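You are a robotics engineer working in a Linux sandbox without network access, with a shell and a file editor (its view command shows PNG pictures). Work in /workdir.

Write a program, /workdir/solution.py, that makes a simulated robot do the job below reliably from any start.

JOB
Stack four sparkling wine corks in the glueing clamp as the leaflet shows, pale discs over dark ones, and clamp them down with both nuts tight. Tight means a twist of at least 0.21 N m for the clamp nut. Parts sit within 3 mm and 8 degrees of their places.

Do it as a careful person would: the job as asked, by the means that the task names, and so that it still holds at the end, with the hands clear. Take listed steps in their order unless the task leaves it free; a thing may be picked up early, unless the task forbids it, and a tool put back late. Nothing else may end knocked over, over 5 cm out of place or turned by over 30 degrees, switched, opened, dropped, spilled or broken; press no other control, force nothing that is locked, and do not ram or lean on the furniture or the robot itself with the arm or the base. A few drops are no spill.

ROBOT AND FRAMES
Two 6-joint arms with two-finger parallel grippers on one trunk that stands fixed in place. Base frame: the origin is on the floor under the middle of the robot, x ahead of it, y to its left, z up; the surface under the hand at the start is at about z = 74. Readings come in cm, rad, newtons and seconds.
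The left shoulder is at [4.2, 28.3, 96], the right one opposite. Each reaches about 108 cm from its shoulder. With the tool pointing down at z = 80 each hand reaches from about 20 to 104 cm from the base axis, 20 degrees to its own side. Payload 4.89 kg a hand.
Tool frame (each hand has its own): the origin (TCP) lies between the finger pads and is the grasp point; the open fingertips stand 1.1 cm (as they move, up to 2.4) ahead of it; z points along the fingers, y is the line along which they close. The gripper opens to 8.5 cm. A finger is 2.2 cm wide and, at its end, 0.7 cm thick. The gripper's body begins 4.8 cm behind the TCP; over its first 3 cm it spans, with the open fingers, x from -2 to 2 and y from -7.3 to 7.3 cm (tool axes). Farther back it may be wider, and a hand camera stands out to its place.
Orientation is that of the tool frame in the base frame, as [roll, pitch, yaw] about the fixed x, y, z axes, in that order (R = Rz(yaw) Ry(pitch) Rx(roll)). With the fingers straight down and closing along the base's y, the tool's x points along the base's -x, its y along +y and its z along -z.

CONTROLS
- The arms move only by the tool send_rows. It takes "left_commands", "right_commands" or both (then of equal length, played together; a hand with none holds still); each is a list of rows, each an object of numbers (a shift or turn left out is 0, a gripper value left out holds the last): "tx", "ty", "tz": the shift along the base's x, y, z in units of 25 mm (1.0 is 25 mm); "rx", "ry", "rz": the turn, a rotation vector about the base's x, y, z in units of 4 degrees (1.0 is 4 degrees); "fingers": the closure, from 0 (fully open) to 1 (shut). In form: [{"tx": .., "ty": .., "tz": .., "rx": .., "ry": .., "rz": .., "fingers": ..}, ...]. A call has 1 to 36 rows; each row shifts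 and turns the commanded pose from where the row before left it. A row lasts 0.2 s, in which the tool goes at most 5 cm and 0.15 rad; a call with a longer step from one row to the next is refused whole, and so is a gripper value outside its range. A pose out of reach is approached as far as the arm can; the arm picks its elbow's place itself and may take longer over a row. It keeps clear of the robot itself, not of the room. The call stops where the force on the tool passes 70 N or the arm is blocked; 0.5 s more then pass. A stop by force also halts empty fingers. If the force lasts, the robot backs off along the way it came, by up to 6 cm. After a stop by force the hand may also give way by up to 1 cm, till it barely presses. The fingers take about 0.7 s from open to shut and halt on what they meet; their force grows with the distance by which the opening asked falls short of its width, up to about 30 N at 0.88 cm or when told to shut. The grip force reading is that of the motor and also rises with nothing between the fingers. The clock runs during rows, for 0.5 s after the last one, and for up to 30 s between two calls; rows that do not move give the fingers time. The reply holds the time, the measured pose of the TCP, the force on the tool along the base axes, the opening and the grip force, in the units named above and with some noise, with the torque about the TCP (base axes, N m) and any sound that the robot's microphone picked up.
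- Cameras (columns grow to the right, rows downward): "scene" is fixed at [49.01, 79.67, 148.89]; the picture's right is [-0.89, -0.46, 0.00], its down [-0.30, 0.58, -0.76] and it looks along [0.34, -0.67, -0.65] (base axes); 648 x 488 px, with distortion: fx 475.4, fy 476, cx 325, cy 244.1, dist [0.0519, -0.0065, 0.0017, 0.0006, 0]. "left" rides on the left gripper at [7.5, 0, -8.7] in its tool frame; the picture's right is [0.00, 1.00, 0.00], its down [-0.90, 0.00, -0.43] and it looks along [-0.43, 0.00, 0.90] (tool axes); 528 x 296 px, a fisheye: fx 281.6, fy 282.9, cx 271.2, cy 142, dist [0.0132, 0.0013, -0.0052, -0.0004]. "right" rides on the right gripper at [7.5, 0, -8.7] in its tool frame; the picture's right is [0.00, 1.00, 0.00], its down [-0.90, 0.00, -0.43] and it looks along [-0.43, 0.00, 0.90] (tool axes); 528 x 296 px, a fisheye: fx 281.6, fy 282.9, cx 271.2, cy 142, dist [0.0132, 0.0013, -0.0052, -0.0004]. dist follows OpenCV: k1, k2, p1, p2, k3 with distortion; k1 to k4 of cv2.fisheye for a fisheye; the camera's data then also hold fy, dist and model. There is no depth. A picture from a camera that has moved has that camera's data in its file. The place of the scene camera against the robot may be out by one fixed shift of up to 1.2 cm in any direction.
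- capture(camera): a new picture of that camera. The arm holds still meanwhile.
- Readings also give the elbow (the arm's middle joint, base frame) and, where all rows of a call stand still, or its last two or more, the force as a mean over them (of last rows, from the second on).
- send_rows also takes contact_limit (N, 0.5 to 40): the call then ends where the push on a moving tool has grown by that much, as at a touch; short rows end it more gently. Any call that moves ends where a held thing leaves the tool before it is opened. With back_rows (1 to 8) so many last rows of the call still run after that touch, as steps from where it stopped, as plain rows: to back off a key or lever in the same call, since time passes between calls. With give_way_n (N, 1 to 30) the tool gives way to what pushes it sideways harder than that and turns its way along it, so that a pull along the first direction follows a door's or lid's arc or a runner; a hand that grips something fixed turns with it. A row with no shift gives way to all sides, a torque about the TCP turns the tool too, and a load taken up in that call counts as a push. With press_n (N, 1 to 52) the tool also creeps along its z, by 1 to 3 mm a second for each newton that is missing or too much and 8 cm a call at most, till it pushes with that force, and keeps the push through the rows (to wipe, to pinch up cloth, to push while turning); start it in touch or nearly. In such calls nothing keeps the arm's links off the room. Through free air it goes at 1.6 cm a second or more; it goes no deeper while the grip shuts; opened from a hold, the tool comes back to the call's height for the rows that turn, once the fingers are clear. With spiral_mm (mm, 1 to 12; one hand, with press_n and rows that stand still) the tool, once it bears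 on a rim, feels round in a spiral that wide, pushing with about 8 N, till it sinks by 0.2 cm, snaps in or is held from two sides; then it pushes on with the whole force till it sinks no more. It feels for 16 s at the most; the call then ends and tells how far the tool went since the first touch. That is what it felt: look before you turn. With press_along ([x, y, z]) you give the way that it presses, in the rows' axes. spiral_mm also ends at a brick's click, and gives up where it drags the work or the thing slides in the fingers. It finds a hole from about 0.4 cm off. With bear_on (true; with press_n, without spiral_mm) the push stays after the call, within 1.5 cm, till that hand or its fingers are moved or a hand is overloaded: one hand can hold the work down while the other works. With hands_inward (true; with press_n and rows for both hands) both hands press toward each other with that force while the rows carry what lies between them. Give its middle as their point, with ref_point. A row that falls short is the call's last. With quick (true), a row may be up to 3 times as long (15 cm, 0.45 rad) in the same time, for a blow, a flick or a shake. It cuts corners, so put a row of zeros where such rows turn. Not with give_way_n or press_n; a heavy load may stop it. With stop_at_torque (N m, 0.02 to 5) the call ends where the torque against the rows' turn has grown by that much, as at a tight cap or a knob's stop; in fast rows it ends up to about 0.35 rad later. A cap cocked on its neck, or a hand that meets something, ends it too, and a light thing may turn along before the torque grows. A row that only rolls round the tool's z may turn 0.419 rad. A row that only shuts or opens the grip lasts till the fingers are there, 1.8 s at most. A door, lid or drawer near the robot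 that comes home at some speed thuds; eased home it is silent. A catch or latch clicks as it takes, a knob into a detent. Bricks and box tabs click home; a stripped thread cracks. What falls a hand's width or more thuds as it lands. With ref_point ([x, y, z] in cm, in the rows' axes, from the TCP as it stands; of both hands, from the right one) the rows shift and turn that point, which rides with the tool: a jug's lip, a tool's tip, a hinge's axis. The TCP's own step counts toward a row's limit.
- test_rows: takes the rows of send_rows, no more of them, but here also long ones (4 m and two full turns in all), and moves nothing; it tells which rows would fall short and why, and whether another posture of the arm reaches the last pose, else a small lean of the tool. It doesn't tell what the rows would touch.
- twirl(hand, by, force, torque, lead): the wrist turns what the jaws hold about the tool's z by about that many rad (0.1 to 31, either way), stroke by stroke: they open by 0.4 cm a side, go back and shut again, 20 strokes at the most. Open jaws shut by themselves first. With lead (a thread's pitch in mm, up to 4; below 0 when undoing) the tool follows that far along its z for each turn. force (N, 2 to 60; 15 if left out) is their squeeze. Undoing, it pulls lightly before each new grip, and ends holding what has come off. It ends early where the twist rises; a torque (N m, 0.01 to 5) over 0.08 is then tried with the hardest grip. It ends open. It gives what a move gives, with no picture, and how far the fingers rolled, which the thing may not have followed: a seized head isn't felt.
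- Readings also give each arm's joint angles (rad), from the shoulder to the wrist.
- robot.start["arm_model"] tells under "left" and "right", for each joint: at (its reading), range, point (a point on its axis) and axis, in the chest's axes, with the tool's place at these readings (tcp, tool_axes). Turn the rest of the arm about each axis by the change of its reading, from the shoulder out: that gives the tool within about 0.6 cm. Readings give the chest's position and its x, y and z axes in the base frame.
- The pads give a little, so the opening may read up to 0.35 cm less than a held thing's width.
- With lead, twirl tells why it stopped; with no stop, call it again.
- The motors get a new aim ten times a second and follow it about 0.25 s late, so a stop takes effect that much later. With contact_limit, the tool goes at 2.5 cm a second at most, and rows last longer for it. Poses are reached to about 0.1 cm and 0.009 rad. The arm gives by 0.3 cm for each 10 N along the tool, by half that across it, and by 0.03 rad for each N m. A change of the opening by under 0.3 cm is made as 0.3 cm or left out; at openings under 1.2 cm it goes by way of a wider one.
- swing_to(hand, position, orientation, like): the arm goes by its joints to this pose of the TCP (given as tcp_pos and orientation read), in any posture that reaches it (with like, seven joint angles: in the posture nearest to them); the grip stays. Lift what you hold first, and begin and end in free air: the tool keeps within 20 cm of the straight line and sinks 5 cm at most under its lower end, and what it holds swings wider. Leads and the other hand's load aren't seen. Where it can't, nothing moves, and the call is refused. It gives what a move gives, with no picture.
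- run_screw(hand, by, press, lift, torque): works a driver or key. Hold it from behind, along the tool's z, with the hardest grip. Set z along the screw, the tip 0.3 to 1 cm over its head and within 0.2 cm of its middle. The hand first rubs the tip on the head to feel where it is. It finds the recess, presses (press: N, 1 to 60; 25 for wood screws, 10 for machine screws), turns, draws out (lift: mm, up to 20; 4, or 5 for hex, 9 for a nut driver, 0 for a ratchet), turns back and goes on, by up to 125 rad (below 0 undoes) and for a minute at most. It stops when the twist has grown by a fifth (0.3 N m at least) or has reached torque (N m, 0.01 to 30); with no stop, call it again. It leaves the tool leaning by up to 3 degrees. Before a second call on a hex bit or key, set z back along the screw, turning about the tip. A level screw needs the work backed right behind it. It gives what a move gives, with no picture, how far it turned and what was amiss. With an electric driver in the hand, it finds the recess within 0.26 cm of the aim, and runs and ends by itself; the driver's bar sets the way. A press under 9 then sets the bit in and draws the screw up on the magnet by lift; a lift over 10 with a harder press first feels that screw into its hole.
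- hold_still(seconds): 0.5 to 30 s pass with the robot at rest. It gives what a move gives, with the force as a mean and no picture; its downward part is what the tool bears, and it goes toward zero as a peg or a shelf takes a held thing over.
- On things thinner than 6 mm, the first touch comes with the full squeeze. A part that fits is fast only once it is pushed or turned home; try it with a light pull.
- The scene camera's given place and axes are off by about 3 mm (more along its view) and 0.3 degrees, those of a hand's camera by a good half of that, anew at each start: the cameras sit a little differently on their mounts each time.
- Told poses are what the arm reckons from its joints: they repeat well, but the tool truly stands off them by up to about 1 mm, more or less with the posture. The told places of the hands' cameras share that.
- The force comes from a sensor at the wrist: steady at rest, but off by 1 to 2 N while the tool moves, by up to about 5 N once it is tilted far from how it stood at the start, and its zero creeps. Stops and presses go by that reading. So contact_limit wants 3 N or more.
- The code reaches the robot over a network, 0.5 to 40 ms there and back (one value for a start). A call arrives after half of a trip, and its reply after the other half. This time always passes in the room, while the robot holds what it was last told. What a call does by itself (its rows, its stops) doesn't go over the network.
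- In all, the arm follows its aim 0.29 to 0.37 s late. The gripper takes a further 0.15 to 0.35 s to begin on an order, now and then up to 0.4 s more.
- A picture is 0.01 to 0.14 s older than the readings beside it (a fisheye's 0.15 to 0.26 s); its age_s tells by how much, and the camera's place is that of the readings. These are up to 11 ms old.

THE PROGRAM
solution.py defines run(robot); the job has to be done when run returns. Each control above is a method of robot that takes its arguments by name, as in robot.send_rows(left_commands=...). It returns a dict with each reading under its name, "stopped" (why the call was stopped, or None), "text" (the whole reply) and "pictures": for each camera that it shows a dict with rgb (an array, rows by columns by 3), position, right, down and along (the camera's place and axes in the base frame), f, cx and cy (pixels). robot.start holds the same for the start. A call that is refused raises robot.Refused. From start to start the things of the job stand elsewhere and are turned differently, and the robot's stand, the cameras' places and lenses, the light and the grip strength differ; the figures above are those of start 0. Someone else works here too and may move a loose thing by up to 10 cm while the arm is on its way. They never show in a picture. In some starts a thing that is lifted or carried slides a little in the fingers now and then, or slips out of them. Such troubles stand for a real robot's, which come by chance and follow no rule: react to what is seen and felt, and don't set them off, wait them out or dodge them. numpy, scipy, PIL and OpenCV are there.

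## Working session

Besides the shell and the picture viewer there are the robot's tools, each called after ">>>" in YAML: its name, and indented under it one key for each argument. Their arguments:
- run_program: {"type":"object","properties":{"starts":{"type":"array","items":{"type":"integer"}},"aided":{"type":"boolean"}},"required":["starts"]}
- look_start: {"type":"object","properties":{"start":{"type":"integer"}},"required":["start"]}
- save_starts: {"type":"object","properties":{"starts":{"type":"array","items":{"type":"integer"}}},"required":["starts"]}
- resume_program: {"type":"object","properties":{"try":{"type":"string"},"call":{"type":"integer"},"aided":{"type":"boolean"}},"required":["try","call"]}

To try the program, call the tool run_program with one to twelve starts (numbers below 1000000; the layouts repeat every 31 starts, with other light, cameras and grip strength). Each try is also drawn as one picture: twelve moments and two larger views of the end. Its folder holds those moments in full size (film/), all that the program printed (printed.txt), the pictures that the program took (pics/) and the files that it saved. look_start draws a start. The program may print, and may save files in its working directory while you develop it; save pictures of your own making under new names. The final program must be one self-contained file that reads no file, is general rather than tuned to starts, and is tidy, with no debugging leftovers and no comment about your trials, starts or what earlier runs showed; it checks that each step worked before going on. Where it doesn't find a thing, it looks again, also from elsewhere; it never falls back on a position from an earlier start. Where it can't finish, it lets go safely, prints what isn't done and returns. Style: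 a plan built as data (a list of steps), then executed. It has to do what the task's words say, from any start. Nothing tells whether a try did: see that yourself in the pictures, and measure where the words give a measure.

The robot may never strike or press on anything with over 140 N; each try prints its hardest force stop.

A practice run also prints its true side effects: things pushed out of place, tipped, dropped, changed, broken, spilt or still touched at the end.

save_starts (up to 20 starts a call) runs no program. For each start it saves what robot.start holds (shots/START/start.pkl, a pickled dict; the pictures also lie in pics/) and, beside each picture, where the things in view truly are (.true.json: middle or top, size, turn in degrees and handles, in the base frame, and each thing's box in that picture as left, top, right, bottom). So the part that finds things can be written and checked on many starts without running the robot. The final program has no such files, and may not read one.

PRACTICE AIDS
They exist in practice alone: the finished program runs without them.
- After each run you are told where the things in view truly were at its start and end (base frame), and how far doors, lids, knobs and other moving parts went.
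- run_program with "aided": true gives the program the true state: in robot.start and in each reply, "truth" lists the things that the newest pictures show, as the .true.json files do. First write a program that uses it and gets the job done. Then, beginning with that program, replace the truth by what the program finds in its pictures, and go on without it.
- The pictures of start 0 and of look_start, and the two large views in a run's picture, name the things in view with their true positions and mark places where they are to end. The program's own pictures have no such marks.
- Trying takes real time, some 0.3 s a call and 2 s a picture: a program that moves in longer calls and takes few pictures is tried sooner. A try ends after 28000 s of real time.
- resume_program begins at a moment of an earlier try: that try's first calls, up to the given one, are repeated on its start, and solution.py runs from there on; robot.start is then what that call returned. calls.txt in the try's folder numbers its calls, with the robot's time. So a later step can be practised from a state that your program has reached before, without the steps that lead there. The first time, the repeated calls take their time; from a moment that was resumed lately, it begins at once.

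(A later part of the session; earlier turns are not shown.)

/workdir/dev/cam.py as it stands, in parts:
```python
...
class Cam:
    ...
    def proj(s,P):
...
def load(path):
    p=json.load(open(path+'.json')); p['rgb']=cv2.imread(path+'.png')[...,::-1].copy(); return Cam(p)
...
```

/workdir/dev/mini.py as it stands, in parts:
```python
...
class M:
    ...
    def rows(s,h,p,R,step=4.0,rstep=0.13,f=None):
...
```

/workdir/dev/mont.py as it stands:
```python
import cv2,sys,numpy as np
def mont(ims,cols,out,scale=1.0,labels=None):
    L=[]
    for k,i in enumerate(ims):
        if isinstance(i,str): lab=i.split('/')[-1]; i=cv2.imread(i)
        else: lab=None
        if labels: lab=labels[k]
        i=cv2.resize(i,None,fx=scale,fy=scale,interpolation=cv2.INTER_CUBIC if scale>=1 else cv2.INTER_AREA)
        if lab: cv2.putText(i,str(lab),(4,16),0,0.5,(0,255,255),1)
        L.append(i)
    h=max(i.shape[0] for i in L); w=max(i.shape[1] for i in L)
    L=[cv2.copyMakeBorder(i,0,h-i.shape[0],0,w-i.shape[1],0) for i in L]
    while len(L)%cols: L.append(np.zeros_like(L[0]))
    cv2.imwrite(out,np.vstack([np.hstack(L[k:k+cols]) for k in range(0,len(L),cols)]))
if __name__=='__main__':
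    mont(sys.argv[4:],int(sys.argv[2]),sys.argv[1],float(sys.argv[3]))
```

View /workdir/tmp/a.png

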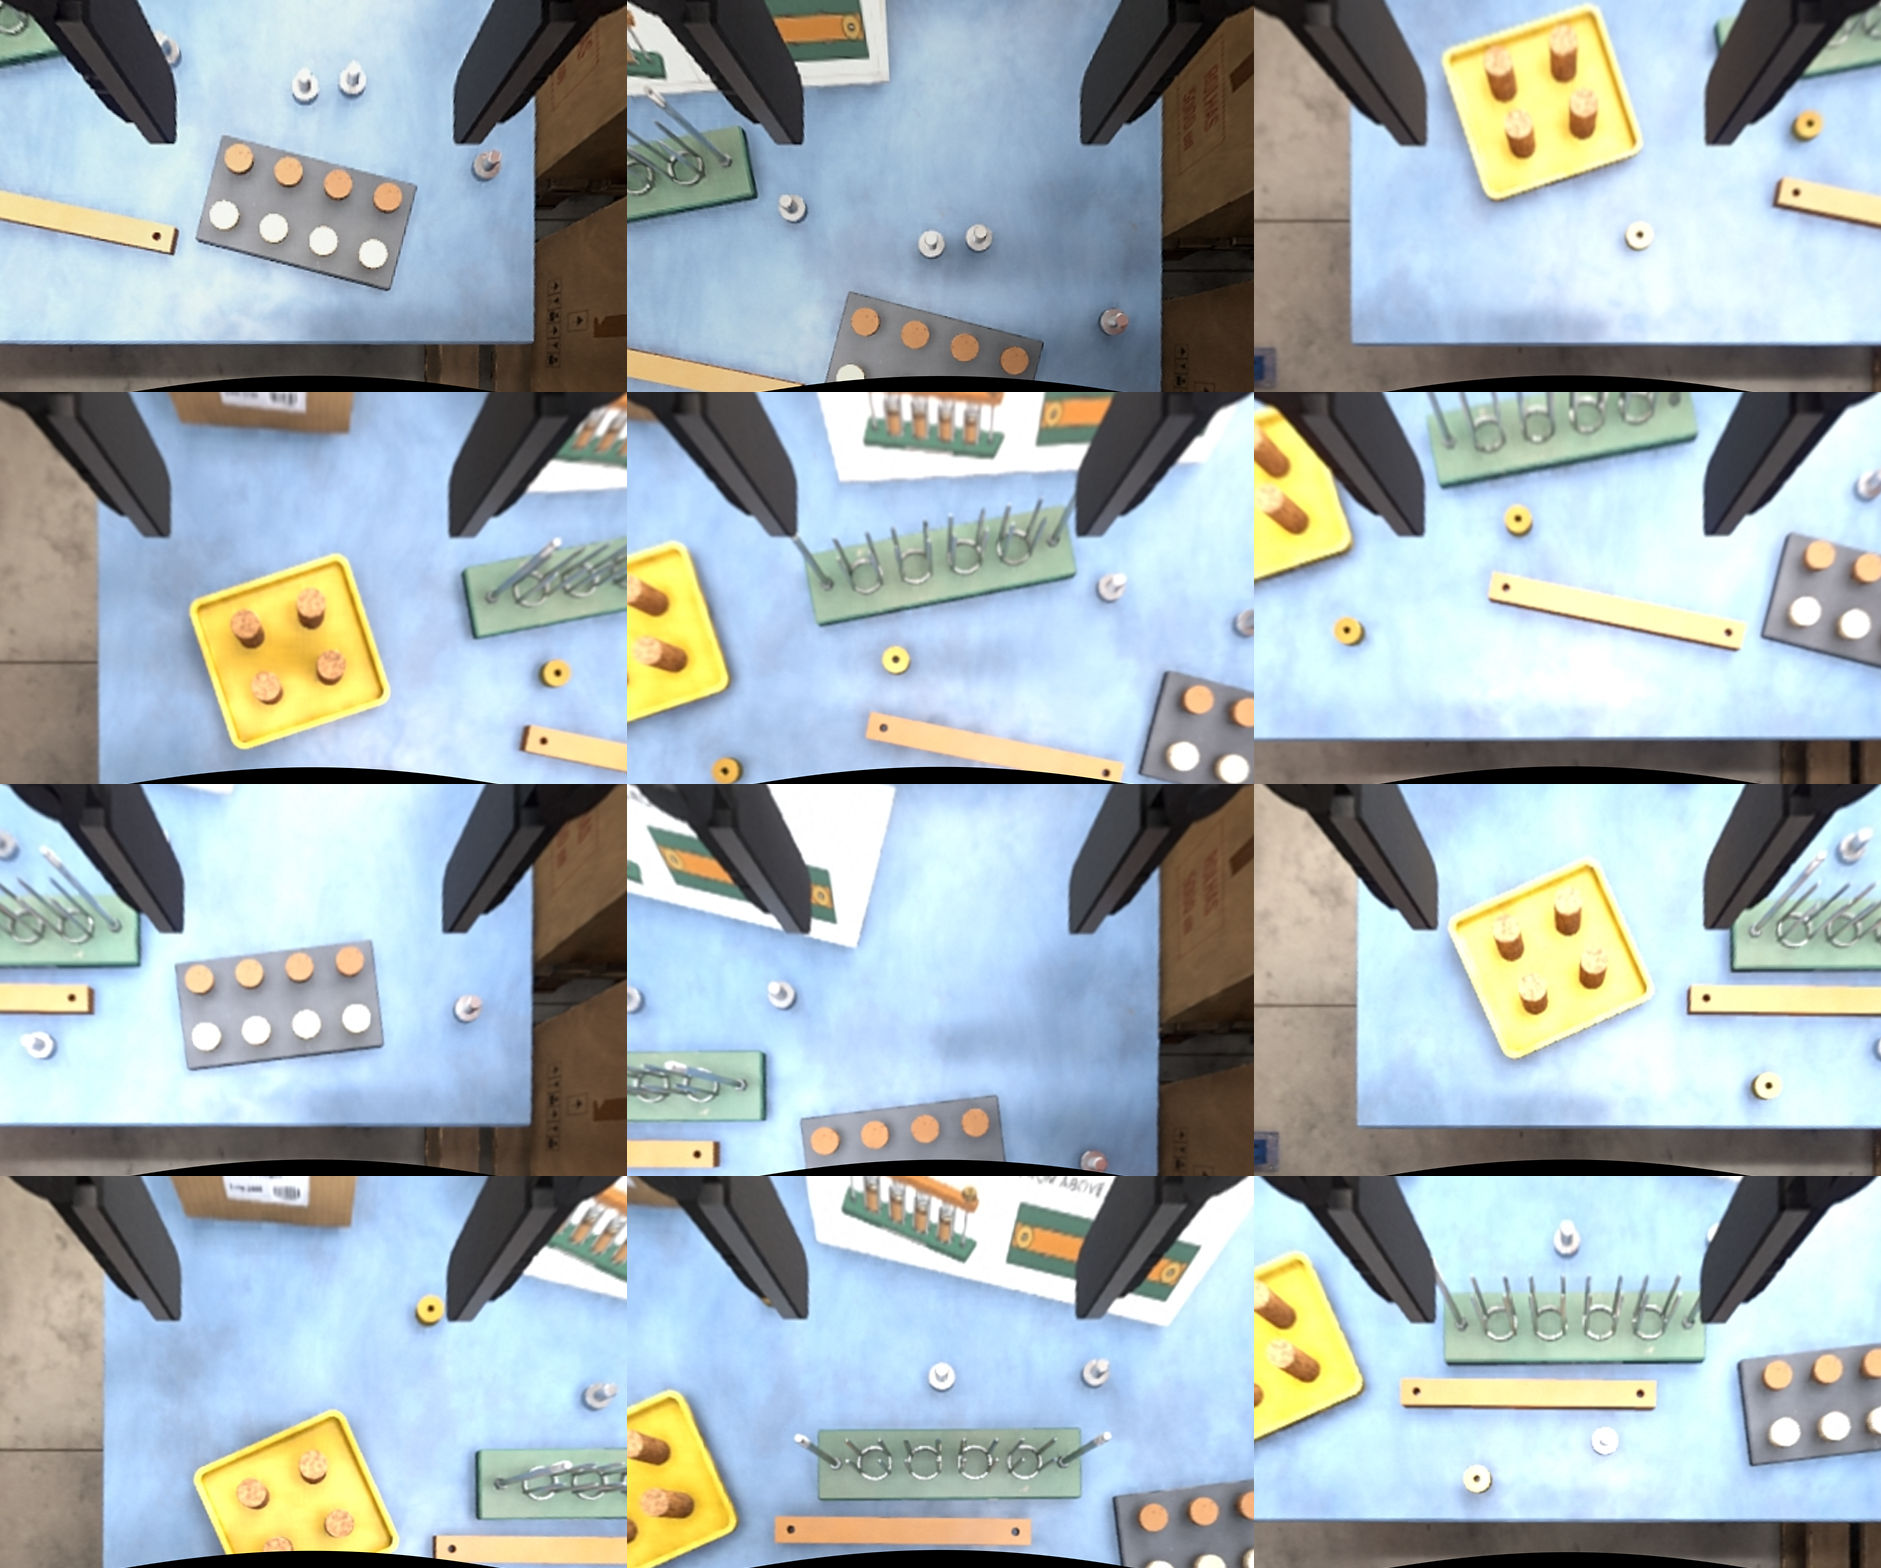

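```bash
cd /workdir && cat > tmp/t.py <<'EOF'
import sys; sys.path.insert(0,'dev')
from cam import *; from mont import mont
from scipy import ndimage
res=.2
X,Y=np.meshgrid(np.arange(58,108,res),np.arange(-52,70,res),indexing='ij')
r=np.arange(-10,11)*res; dx,dy=np.meshgrid(r,r,indexing='ij'); rr=np.hypot(dx,dy)+1e-9
ring=np.exp(-.5*((rr-1.5)/.12)**2); ring/=ring.sum()
K1=(ring*(dx*dx-dy*dy)/rr**2).astype('f4'); K2=(ring*2*dx*dy/rr**2).astype('f4')
def score(cams,z):
    S=0;W=0
    for c in cams:
        P=np.stack([X,Y,np.full_like(X,z)],-1); uv=c.proj(P).astype('f4')
        im=cv2.remap(c.rgb.astype('f4'),uv[...,0],uv[...,1],cv2.INTER_CUBIC)
        ok=np.zeros(c.rgb.shape[:2],'f4'); ok[2:-2,2:-2]=1
        if c.fish: ok[175:,:190]=0; ok[175:,355:]=0
        w=cv2.erode(cv2.remap(ok,uv[...,0],uv[...,1],cv2.INTER_NEAREST),np.ones((13,13)))
        d=P-c.p; D=np.linalg.norm(d,axis=-1); w=w*(c.fx/D)**2*(-d[...,2]/D)
        gx=cv2.Sobel(im,-1,0,1)/8; gy=cv2.Sobel(im,-1,1,0)/8
        a=(gx*gx).sum(-1);b=(gy*gy).sum(-1);e=(gx*gy).sum(-1); t=a+b
        n=np.sqrt((t+100)*(cv2.dilate(t,np.ones((3,3)))+100))
        s=cv2.filter2D((a-b)/n,-1,K1)+cv2.filter2D(2*e/n,-1,K2)
        S=S+s*w;W=W+w
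    return S/(W+5)
def colour(cams,x,y,z,r0,r1):
    m=(rr>=r0)&(rr<=r1); P=np.c_[x+dx[m],y+dy[m],np.full(m.sum(),z)]; out=[]
    for c in cams:
        uv=c.proj(P)
        if uv.min()<2 or uv[:,0].max()>525 or uv[:,1].max()>293 or (uv[:,1].max()>175 and abs(uv[:,0].mean()-271)>75): continue
        out.append(np.median(c.rgb[uv[:,1].round().astype(int),uv[:,0].round().astype(int)],0))
    return np.array(out)
import collections
COL=collections.defaultdict(list)
for i in range(12):
    S=pickle.load(open(f'runs/006_start{i}/shots.pkl','rb')); cams=[Cam(s) for s in S]
    T={(t['name'],tuple(t['centre'])) for s in S for t in s['truth']}
    zs=[74.5,75.1,76.4,78.0]; M=np.array([score(cams,z) for z in zs]); B=M.max(0)
    pk=np.argwhere((B==ndimage.maximum_filter(B,13))&(B>.2)); rows=[]
    for a,b in pk:
        x,y=X[a,b],Y[a,b]; z=zs[M[:,a,b].argmax()]
        n=[n for n,c in T if np.hypot(c[0]-x,c[1]-y)<.8 and n!='clamp base']
        rows.append((B[a,b],n[0][:4] if n else '?',x,y,z))
        if n: COL[n[0]]+=list(colour(cams,x,y,z,.8,1.2))
    rows.sort(reverse=True)
    print(i,{k:(len([r for r in rows if r[1]==k]),round(float(min([r[0] for r in rows if r[1]==k])),2),{r[4] for r in rows if r[1]==k}) for k in ['cork','dark','pale','pres']})
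    print('    ',' '.join(f'({r[2]:.0f},{r[3]:.0f},{r[4]}):{r[0]:.2f}' for r in rows if r[1]=='?')[:260])
for k,v in COL.items():
    v=np.array(v); s=v.sum(1)
    print(k,len(v),'warm',np.percentile((v[:,0]-v[:,2])/s,[0,5,50,95,100]),'green',np.percentile((2*v[:,1]-v[:,0]-v[:,2])/s,[0,5,50,95,100]),'lum',np.percentile(s/3,[0,50,100]))
EOF
time python3 tmp/t.py
```

```text
0 {'cork': (4, 0.35, {78.0}), 'dark': (4, 0.61, {76.4}), 'pale': (4, 0.61, {76.4}), 'pres': (3, 0.45, {74.5, 75.1})}
     (94,26,75.1):0.61 (68,44,75.1):0.59 (79,-42,78.0):0.48 (86,-4,75.1):0.45 (69,22,75.1):0.32 (65,-5,75.1):0.30 (72,70,76.4):0.29 (106,7,78.0):0.27 (78,12,75.1):0.27 (107,7,76.4):0.27 (78,18,75.1):0.26 (108,1,78.0):0.25 (78,7,75.1):0.25 (62,-47,76.4):0.25 (90,-51
1 {'cork': (4, 0.38, {78.0}), 'dark': (4, 0.54, {76.4}), 'pale': (4, 0.55, {76.4}), 'pres': (3, 0.46, {74.5})}
     (94,29,75.1):0.70 (99,5,76.4):0.64 (92,0,74.5):0.45 (66,-10,74.5):0.34 (65,16,78.0):0.31 (65,-8,78.0):0.29 (77,4,75.1):0.28 (78,10,75.1):0.26 (108,25,74.5):0.26 (78,16,75.1):0.26 (89,-51,74.5):0.26 (88,-49,76.4):0.25 (87,70,76.4):0.25 (84,70,76.4):0.25 (82,28,
2 {'cork': (4, 0.35, {78.0}), 'dark': (4, 0.56, {76.4}), 'pale': (4, 0.46, {76.4}), 'pres': (3, 0.31, {75.1})}
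     (85,17,75.1):0.55 (72,37,75.1):0.50 (80,-43,76.4):0.47 (84,70,76.4):0.30 (88,70,76.4):0.30 (77,19,74.5):0.28 (71,35,78.0):0.27 (72,-7,74.5):0.27 (89,70,76.4):0.26 (107,19,78.0):0.26 (95,15,75.1):0.25 (82,70,76.4):0.25 (94,20,74.5):0.24 (61,-46,78.0):0.24 (100,
3 {'cork': (4, 0.36, {74.5, 78.0}), 'dark': (4, 0.62, {76.4}), 'pale': (4, 0.64, {76.4}), 'pres': (3, 0.44, {74.5})}
     (91,12,75.1):0.68 (89,42,75.1):0.64 (86,-39,74.5):0.53 (65,30,74.5):0.34 (65,3,75.1):0.33 (58,-44,78.0):0.31 (87,70,76.4):0.30 (104,15,78.0):0.30 (105,15,76.4):0.30 (84,70,76.4):0.30 (58,-43,78.0):0.29 (58,-40,78.0):0.27 (108,8,75.1):0.26 (78,18,75.1):0.26 (79
4 {'cork': (4, 0.36, {78.0}), 'dark': (4, 0.52, {76.4}), 'pale': (4, 0.63, {76.4}), 'pres': (3, 0.32, {74.5})}
     (95,23,75.1):0.64 (95,17,75.1):0.64 (93,-30,74.5):0.41 (71,25,74.5):0.33 (84,70,76.4):0.32 (66,-1,74.5):0.31 (93,25,78.0):0.31 (87,70,76.4):0.30 (106,9,78.0):0.29 (82,4,75.1):0.29 (83,-2,75.1):0.27 (108,21,76.4):0.26 (82,9,75.1):0.25 (81,70,76.4):0.25 (79,70,7
5 {'cork': (4, 0.41, {78.0}), 'dark': (4, 0.43, {76.4}), 'pale': (4, 0.45, {76.4}), 'pres': (2, 0.37, {74.5, 76.4})}
     (82,32,75.1):0.68 (100,17,75.1):0.66 (81,-38,76.4):0.48 (101,-16,74.5):0.46 (69,27,74.5):0.36 (105,12,78.0):0.31 (72,70,76.4):0.31 (65,1,75.1):0.28 (83,20,75.1):0.26 (87,25,75.1):0.26 (58,21,78.0):0.26 (108,-12,75.1):0.25 (58,23,78.0):0.25 (58,30,78.0):0.25 (6
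6 {'cork': (4, 0.3, {78.0}), 'dark': (4, 0.56, {76.4}), 'pale': (4, 0.57, {76.4}), 'pres': (3, 0.39, {74.5, 75.1})}
     (92,48,74.5):0.64 (95,22,74.5):0.59 (80,-43,76.4):0.47 (69,-8,74.5):0.33 (69,19,74.5):0.31 (84,16,75.1):0.29 (84,70,75.1):0.28 (107,14,75.1):0.27 (89,-50,76.4):0.27 (88,70,75.1):0.27 (82,5,75.1):0.26 (93,24,78.0):0.25 (81,29,74.5):0.25 (61,-46,78.0):0.25 (61,-
7 {'cork': (4, 0.3, {74.5, 78.0}), 'dark': (4, 0.48, {76.4}), 'pale': (4, 0.48, {76.4}), 'pres': (3, 0.34, {74.5, 75.1})}
     (90,43,75.1):0.63 (66,18,75.1):0.52 (104,-22,76.4):0.36 (75,26,74.5):0.32 (75,-1,75.1):0.31 (72,70,76.4):0.30 (102,10,76.4):0.30 (104,22,76.4):0.27 (106,-11,76.4):0.27 (88,-49,76.4):0.25 (95,28,74.5):0.25 (66,54,78.0):0.25 (105,21,78.0):0.25 (104,-11,78.0):0.2
8 {'cork': (4, 0.36, {74.5, 78.0}), 'dark': (4, 0.58, {76.4}), 'pale': (4, 0.53, {76.4}), 'pres': (3, 0.47, {74.5, 75.1})}
     (65,22,75.1):0.58 (102,32,75.1):0.50 (100,32,76.4):0.47 (98,33,78.0):0.46 (93,-6,74.5):0.39 (75,30,74.5):0.34 (75,3,74.5):0.31 (106,10,76.4):0.30 (82,20,75.1):0.30 (82,14,75.1):0.29 (82,8,75.1):0.28 (82,3,75.1):0.27 (85,25,75.1):0.26 (85,-3,74.5):0.26 (72,70,7
9 {'cork': (4, 0.4, {78.0}), 'dark': (4, 0.62, {76.4}), 'pale': (4, 0.57, {76.4}), 'pres': (3, 0.49, {75.1})}
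     (90,27,75.1):0.62 (79,24,75.1):0.61 (89,-20,75.1):0.46 (64,20,75.1):0.33 (65,47,74.5):0.32 (71,7,75.1):0.30 (72,70,76.4):0.28 (64,45,76.4):0.27 (108,-17,78.0):0.27 (85,70,76.4):0.26 (82,7,75.1):0.25 (88,8,75.1):0.25 (73,49,74.5):0.25 (59,-44,78.0):0.24 (106,5,
10 {'cork': (4, 0.43, {78.0}), 'dark': (4, 0.61, {76.4}), 'pale': (4, 0.6, {76.4}), 'pres': (3, 0.33, {74.5, 75.1})}
     (93,49,75.1):0.65 (96,35,75.1):0.64 (96,-23,75.1):0.42 (66,27,74.5):0.34 (65,-5,78.0):0.32 (63,0,75.1):0.32 (104,21,76.4):0.31 (84,70,76.4):0.30 (87,70,76.4):0.29 (102,21,78.0):0.27 (105,-2,76.4):0.27 (89,-50,76.4):0.27 (103,1,78.0):0.27 (103,-1,76.4):0.26 (59
11 {'cork': (4, 0.43, {78.0}), 'dark': (4, 0.53, {76.4}), 'pale': (4, 0.52, {76.4}), 'pres': (3, 0.38, {74.5})}
     (94,12,75.1):0.60 (74,-37,75.1):0.49 (68,31,74.5):0.48 (71,23,75.1):0.33 (73,-3,75.1):0.32 (81,12,76.4):0.28 (90,36,75.1):0.26 (81,18,76.4):0.25 (81,7,76.4):0.25 (82,1,75.1):0.25 (88,-49,76.4):0.24 (58,-44,78.0):0.24 (84,-4,76.4):0.24 (72,70,76.4):0.23 (61,66,
pale cork disc 136 warm [-0.02 -0.01  0.01  0.04  0.06] green [-0.    0.    0.01  0.04  0.05] lum [182.33 248.83 255.  ]
dark cork disc 170 warm [0.1  0.15 0.21 0.25 0.28] green [-0.05 -0.04 -0.02  0.02  0.05] lum [116.   175.08 218.  ]
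cork body 152 warm [0.07 0.12 0.19 0.25 0.42] green [-0.05 -0.01  0.02  0.07  0.11] lum [ 79.33 184.33 237.33]
press pad 99 warm [-0.1  -0.05 -0.    0.02  0.11] green [-0.1  -0.02 -0.01  0.01  0.02] lum [121.17 207.83 255.  ]
real	0m8.877s
user	0m8.633s
sys	0m0.925s
```

```bash
cd /workdir && cat > tmp/t.py <<'EOF'
import sys; sys.path.insert(0,'dev')
from cam import *; from mont import mont
from scipy.spatial.transform import Rotation as Rot
ims=[]
for i in range(12):
    s=pickle.load(open(f'shots/{i}/start.pkl','rb'))
    S=pickle.load(open(f'runs/006_start{i}/shots.pkl','rb'))
    for h,k in (('right',1),('left',3)):
        c=Cam(s['pictures'][h]); R=Rot.from_euler('xyz',s[h+'_orientation']).as_matrix(); p=np.array(s[h+'_tcp_pos'])
        t=R.T@(c.p-p); Q=c.R@R
        if i<7: print(i,h,t,Q.round(3)[2],Q.round(3)[0],c.fx,c.cx,c.cy,c.rgb.shape)
        if i<6:
            c.rgb=S[k]['rgb']
            for sg in (-1,1):
                Y,Z=np.meshgrid(sg*4.5+np.arange(-1.5,1.5,.0125),np.arange(2.6,-.4,-.0125))
                uv=c.proj(p+np.stack([np.full_like(Y,1.1),Y,Z],-1)@R.T).astype('f4')
                im=cv2.remap(c.rgb,uv[...,0],uv[...,1],cv2.INTER_CUBIC)[...,::-1].copy()
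                u=int((1.5-sg*.25)*80); cv2.line(im,(u,0),(u,240),(0,0,255)); cv2.line(im,(0,120),(240,120),(0,0,255)); ims.append(im)
mont(ims,8,'tmp/a.png',.8)
EOF
python3 tmp/t.py
```

```text
0 right [ 7.44  0.   -8.84] [-0.43  0.    0.9 ] [0. 1. 0.] 281.6 271.2 142.0 (296, 528, 3)
0 left [ 7.49 -0.07 -8.74] [-0.43 -0.    0.9 ] [0. 1. 0.] 281.6 271.2 142.0 (296, 528, 3)
1 right [ 7.55 -0.05 -8.8 ] [-0.43  0.    0.9 ] [0. 1. 0.] 281.6 271.2 142.0 (296, 528, 3)
1 left [ 7.54  0.02 -8.74] [-0.43 -0.    0.9 ] [0. 1. 0.] 281.6 271.2 142.0 (296, 528, 3)
2 right [ 7.43  0.02 -8.81] [-0.43  0.    0.9 ] [-0.  1. -0.] 281.6 271.2 142.0 (296, 528, 3)
2 left [ 7.49 -0.09 -8.76] [-0.43  0.    0.9 ] [ 0.  1. -0.] 281.6 271.2 142.0 (296, 528, 3)
3 right [ 7.58  0.03 -8.84] [-0.43 -0.    0.9 ] [-0.  1.  0.] 281.6 271.2 142.0 (296, 528, 3)
3 left [ 7.5   0.12 -8.74] [-0.43 -0.    0.9 ] [-0.  1.  0.] 281.6 271.2 142.0 (296, 528, 3)
4 right [ 7.54  0.02 -8.8 ] [-0.43 -0.    0.9 ] [-0.  1.  0.] 281.6 271.2 142.0 (296, 528, 3)
4 left [ 7.48  0.06 -8.76] [-0.43  0.    0.9 ] [-0.  1. -0.] 281.6 271.2 142.0 (296, 528, 3)
5 right [ 7.51 -0.08 -8.8 ] [-0.43  0.    0.9 ] [-0.  1. -0.] 281.6 271.2 142.0 (296, 528, 3)
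5 left [ 7.58 -0.01 -8.75] [-0.43 -0.    0.9 ] [-0.  1.  0.] 281.6 271.2 142.0 (296, 528, 3)
6 right [ 7.52 -0.07 -8.83] [-0.43 -0.    0.9 ] [-0.  1.  0.] 281.6 271.2 142.0 (296, 528, 3)
6 left [ 7.58 -0.03 -8.75] [-0.43 -0.    0.9 ] [-0.  1. -0.] 281.6 271.2 142.0 (296, 528, 3)
```

View /workdir/tmp/a.png

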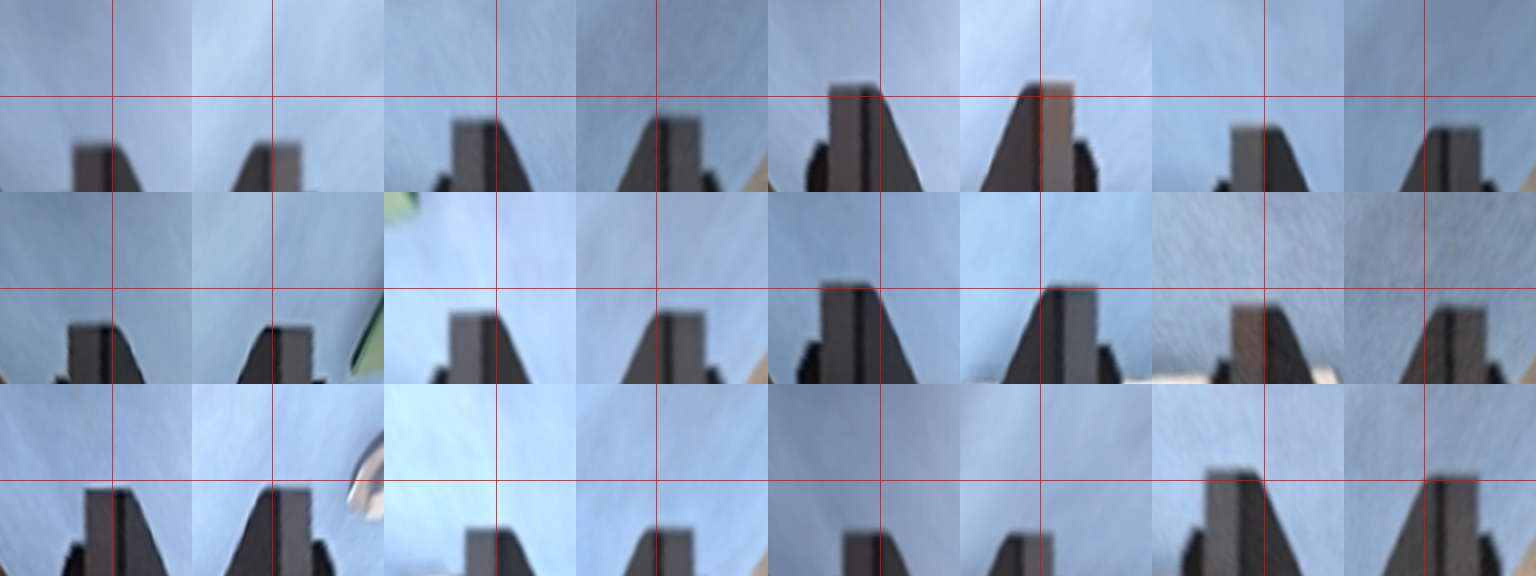

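```bash
cd /workdir
mkdir -p src && cat > src/a_head.py <<'EOF'
"""Stack four sparkling wine corks in the glueing clamp and clamp them down.

Lengths are in cm and angles in degrees, all in the robot's base frame.
"""
import math
from dataclasses import dataclass, field, replace

import cv2
import numpy as np
from scipy import ndimage, optimize
from scipy.spatial.transform import Rotation

# ---------------------------------------------------------------- the things

TABLE = 74.0
TRAY_FLOOR = TABLE + 0.4
PEDESTAL = TABLE + 1.8
PLATE_TOP = TABLE + 1.0
PIN_TOP = TABLE + 7.2
STUD_TOP = TABLE + 11.0

PLATE_SIZE = (30.0, 8.0)
BAR_SIZE = (29.6, 3.0)
CORK_TRAY_SIZE = (19.0, 18.0)
DISC_TRAY_SIZE = (23.2, 12.6)
CAGES = (-8.4, -2.8, 2.8, 8.4)
STUDS = (-12.8, 12.8)
PIN_OFFSET = (1.56, 0.98)
RING_RADIUS = 1.84
STUD_RADIUS = 0.4
RADIUS = 1.5
BOSS_RADIUS = 0.7
FLANGE = 0.5
HOLE_RADIUS = {"nut": 0.43, "bar": 0.47}
HEIGHT = {"body": 3.6, "dark": 0.6, "pale": 0.6, "pad": 2.4, "bar": 0.9, "nut": 1.1}


class Trouble(Exception):
    """A step that did not work out."""


def heading(degrees):
    """The level unit vector that points this way."""
    return np.array([math.cos(math.radians(degrees)), math.sin(math.radians(degrees))])


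def bearing(vector):
    return math.degrees(math.atan2(vector[1], vector[0]))


def wrap(degrees, period=360.0):
    return (degrees + period / 2) % period - period / 2


def at_height(xy, z):
    xy = np.asarray(xy, float)
    return np.concatenate([xy, np.broadcast_to(z, xy.shape[:-1])[..., None]], -1)


def distance(a, b):
    return float(np.linalg.norm(np.asarray(a)[:2] - np.asarray(b)[:2]))


def circle(radius, count=48):
    angle = np.arange(count) * 2 * math.pi / count
    return radius * np.stack([np.cos(angle), np.sin(angle)], -1)


@dataclass
class Slab:
    """A rectangular thing that lies flat."""
    xy: np.ndarray
    yaw: float
    size: tuple

    def point(self, along, across=0.0):
        along, across = np.asarray(along)[..., None], np.asarray(across)[..., None]
        return self.xy + along * heading(self.yaw) + across * heading(self.yaw + 90)

    def local(self, xy):
        offset = np.asarray(xy) - self.xy
        return offset @ heading(self.yaw), offset @ heading(self.yaw + 90)

    def outside(self, xy):
        """How far these points lie outside the outline; below zero within it."""
        along, across = self.local(xy)
        return np.maximum(np.abs(along) - self.size[0] / 2, np.abs(across) - self.size[1] / 2)


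@dataclass(eq=False)
class Part:
    """A round part that stands upright."""
    kind: str
    xy: np.ndarray
    foot: float
    score: float = 1.0

    @property
    def top(self):
        return self.foot + HEIGHT[self.kind]

EOF
cat > src/b_tool.py <<'EOF'

# ---------------------------------------------------------------- the hand

FINGERS_DOWN = np.diag([-1.0, 1.0, -1.0])
FULL_OPENING = 8.5


@dataclass(frozen=True)
class Pose:
    """A place of the TCP. The tool leans about its closing axis, its tips toward yaw."""
    p: np.ndarray
    yaw: float = 0.0
    lean: float = 0.0

    @property
    def axes(self):
        return Rotation.from_euler("yz", [-self.lean, self.yaw], degrees=True).as_matrix() @ FINGERS_DOWN

    def shifted(self, xy=(0.0, 0.0), z=0.0):
        return replace(self, p=self.p + at_height(xy, z))

    def at(self, z):
        return replace(self, p=at_height(self.p[:2], z))

    def toward(self, other, share):
        return Pose(self.p + share * (other.p - self.p), self.yaw + share * (other.yaw - self.yaw),
                    self.lean + share * (other.lean - self.lean))


def tip_length(opening):
    """How far the fingertips stand ahead of the TCP; they swing on links."""
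    link = 5.715
    return 2.4 - link + math.sqrt(link ** 2 - (opening / 2 - 0.6) ** 2)


def hand_boxes(opening):
    """The gripper with its cameras as boxes (x, y and z ranges) in the tool frame."""
    tip, half = tip_length(opening), opening / 2
    boxes = [((-2.0, 2.0), (-3.8, 3.8), (-10.0, -4.8)), ((-3.8, 3.8), (-4.2, 4.2), (-20.0, -10.0)),
             ((-5.7, -3.0), (-2.2, 2.2), (-12.0, -8.3)), ((3.8, 9.8), (-1.8, 1.8), (-12.0, -8.3))]
    for side in (-1, 1):
        for x, y, z in (((-1.1, 1.1), (half, half + 0.75), (tip - 1.0, tip)),
                        ((-1.1, 1.1), (half, half + 1.1), (tip - 4.2, tip - 1.0)),
                        ((-2.0, 2.0), (max(half - 1.0, 1.0), half + 3.2), (-5.0, tip - 4.2)),
                        ((-1.5, 1.5), (3.0, 7.3), (-8.0, -4.8))):
            boxes.append((x, tuple(sorted((side * y[0], side * y[1]))), z))
    return boxes


def box_points(boxes, spacing):
    """Points that fill these boxes, their faces included."""
    grids = [np.meshgrid(*(np.linspace(low, high, 1 + math.ceil((high - low) / spacing)) for low, high in box))
             for box in boxes]
    return np.concatenate([np.stack(grid, -1).reshape(-1, 3) for grid in grids])

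EOF
cat > src/c_view.py <<'EOF'

# ---------------------------------------------------------------- pictures

TABLE_TINT = np.array([0.76, 0.97, 1.27])


class View:
    """A picture with its camera. The mount error (shift, turn) is in the camera's axes."""

    def __init__(self, picture, mount_error=np.zeros(6)):
        self.picture = picture
        left, _, right = np.linalg.svd([picture["right"], picture["down"], picture["along"]])
        told = left @ right
        self.origin = np.asarray(picture["position"], float) + mount_error[:3] @ told
        self.axes = Rotation.from_rotvec(mount_error[3:]).as_matrix() @ told
        self.focus = np.array([picture["f"], picture.get("fy", picture["f"])])
        self.centre = np.array([picture["cx"], picture["cy"]])
        self.rgb = self.clear = self.hand = None

    def develop(self, hand=None, boxes=()):
        """Takes the colour cast out, going by the table, and masks the hand with its load."""
        rgb = np.asarray(self.picture["rgb"], np.float32)
        pixels = rgb[::4, ::4].reshape(-1, 3)
        table = pixels[(pixels[:, 2] > 1.2 * pixels[:, 0]) & (pixels[:, 2] > 90) & (pixels[:, 2] < 245)]
        if len(table) > 200:
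            tint = np.median(table / table.mean(1, keepdims=True), 0)
            rgb = rgb * np.sqrt(TABLE_TINT / tint).astype(np.float32)
        self.rgb, self.hand = rgb, hand
        clear = np.zeros(rgb.shape[:2], np.uint8)
        clear[2:-2, 2:-2] = 1
        for box in boxes:
            if box[2][1] > -8.0:
                outline = self.project(hand.p + box_points([box], 1.5) @ hand.axes.T)
                cv2.fillConvexPoly(clear, cv2.convexHull(np.round(outline).astype(np.int32)), 0)
        self.clear = cv2.erode(clear, np.ones((7, 7), np.uint8), borderValue=1).astype(np.float32)
        return self

    def project(self, points):
        local = (np.asarray(points, float) - self.origin) @ self.axes.T
        k = self.picture["dist"]
        if self.picture["model"] == "fisheye":
            radius = np.linalg.norm(local[..., :2], axis=-1) + 1e-9
            angle = np.arctan2(radius, local[..., 2])
            bent = angle * np.polyval([k[3], k[2], k[1], k[0], 1.0], angle ** 2)
            flat = local[..., :2] * (bent / radius)[..., None]
        else:
            x, y = (local[..., i] / np.maximum(local[..., 2], 1e-3) for i in (0, 1))
            square = np.minimum(x * x + y * y, 2.0)
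            gain = np.polyval([k[4], k[1], k[0], 1.0], square)
            flat = np.stack([x * gain + 2 * k[2] * x * y + k[3] * (square + 2 * x * x),
                             y * gain + 2 * k[3] * x * y + k[2] * (square + 2 * y * y)], -1)
        return flat * self.focus + self.centre

    def sample(self, points):
        """The colours at these points and whether the camera has a clear sight of them."""
        pixel = np.clip(self.project(points), -100, 2000).astype(np.float32)
        shape = pixel.shape[:-1]
        pixel = pixel.reshape(shape[0], -1, 2)
        colour = cv2.remap(self.rgb, pixel, None, cv2.INTER_CUBIC, borderMode=cv2.BORDER_REPLICATE)
        seen = cv2.remap(self.clear, pixel, None, cv2.INTER_NEAREST)
        return np.maximum(colour, 0).reshape(shape + (3,)), seen.reshape(shape)

    def detail(self, points):
        """Pixels to a square cm of a level surface at these points."""
        offset = self.origin - points
        return self.focus[0] ** 2 * np.abs(offset[..., 2]) / np.linalg.norm(offset, axis=-1) ** 3


def tints(colour):
    """Warmth (red over blue), greenness and brightness of colours."""
    red, green, blue = np.moveaxis(colour, -1, 0)
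    total = red + green + blue + 20.0
    return (red - blue) / total, (2 * green - red - blue) / total, total / 3

EOF
cat > dev/build.sh <<'EOF'
#!/bin/sh
cd /workdir && cat src/*.py > solution.py && for f in "$@"; do cat $f >> solution.py; done; python3 -c "import ast;ast.parse(open('/workdir/solution.py').read())"
EOF
chmod +x dev/build.sh; dev/build.sh
cat > tmp/t.py <<'EOF'
import sys; sys.path.insert(0,'dev'); sys.path.insert(0,'.')
from solution import *
from mont import mont
import pickle
np.set_printoptions(precision=2,suppress=True,linewidth=160)
def hv(s):
    v=View(s); yaw=bearing(v.axes[2]); p=v.origin+np.r_[7.5*heading(yaw),-8.75]
    return v.develop(Pose(p,yaw),hand_boxes(8.5))
res=.2
G=np.stack(np.meshgrid(np.arange(112,56,-res),np.arange(74,-58,-res),indexing='ij'),-1)
ims=[]
for i in [0,2,5,7,8,11]:
    S=pickle.load(open(f'runs/006_start{i}/shots.pkl','rb')); V=[hv(s) for s in S]
    P=at_height(G,74.8); C=0;W=0
    for v in V:
        c,s=v.sample(P); w=s*v.detail(P)**2; C=C+c*w[...,None]; W=W+w
    C=C/(W[...,None]+1e-6); w,g,l=tints(C)
    ims+=[np.clip(C[...,::-1],0,255).astype('u1'),cv2.applyColorMap(np.clip(128+w*400,0,255).astype('u1'),cv2.COLORMAP_TURBO),cv2.applyColorMap(np.clip(128+g*600,0,255).astype('u1'),cv2.COLORMAP_TURBO)]
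    px=np.concatenate([s['rgb'][::4,::4].reshape(-1,3) for s in S[1:2]]).astype(float); t=px[(px[:,2]>1.2*px[:,0])&(px[:,2]>90)&(px[:,2]<245)]; print(np.median(t/t.mean(1,keepdims=True),0))
mont(ims,3,'tmp/a.png',1)
EOF
time python3 tmp/t.py
```

```text
[0.87 0.99 1.14]
[0.85 1.   1.15]
[0.87 0.98 1.15]
[0.88 0.99 1.13]
[0.82 0.98 1.2 ]
[0.89 0.99 1.12]
real	0m1.893s
user	0m1.792s
sys	0m0.184s
```

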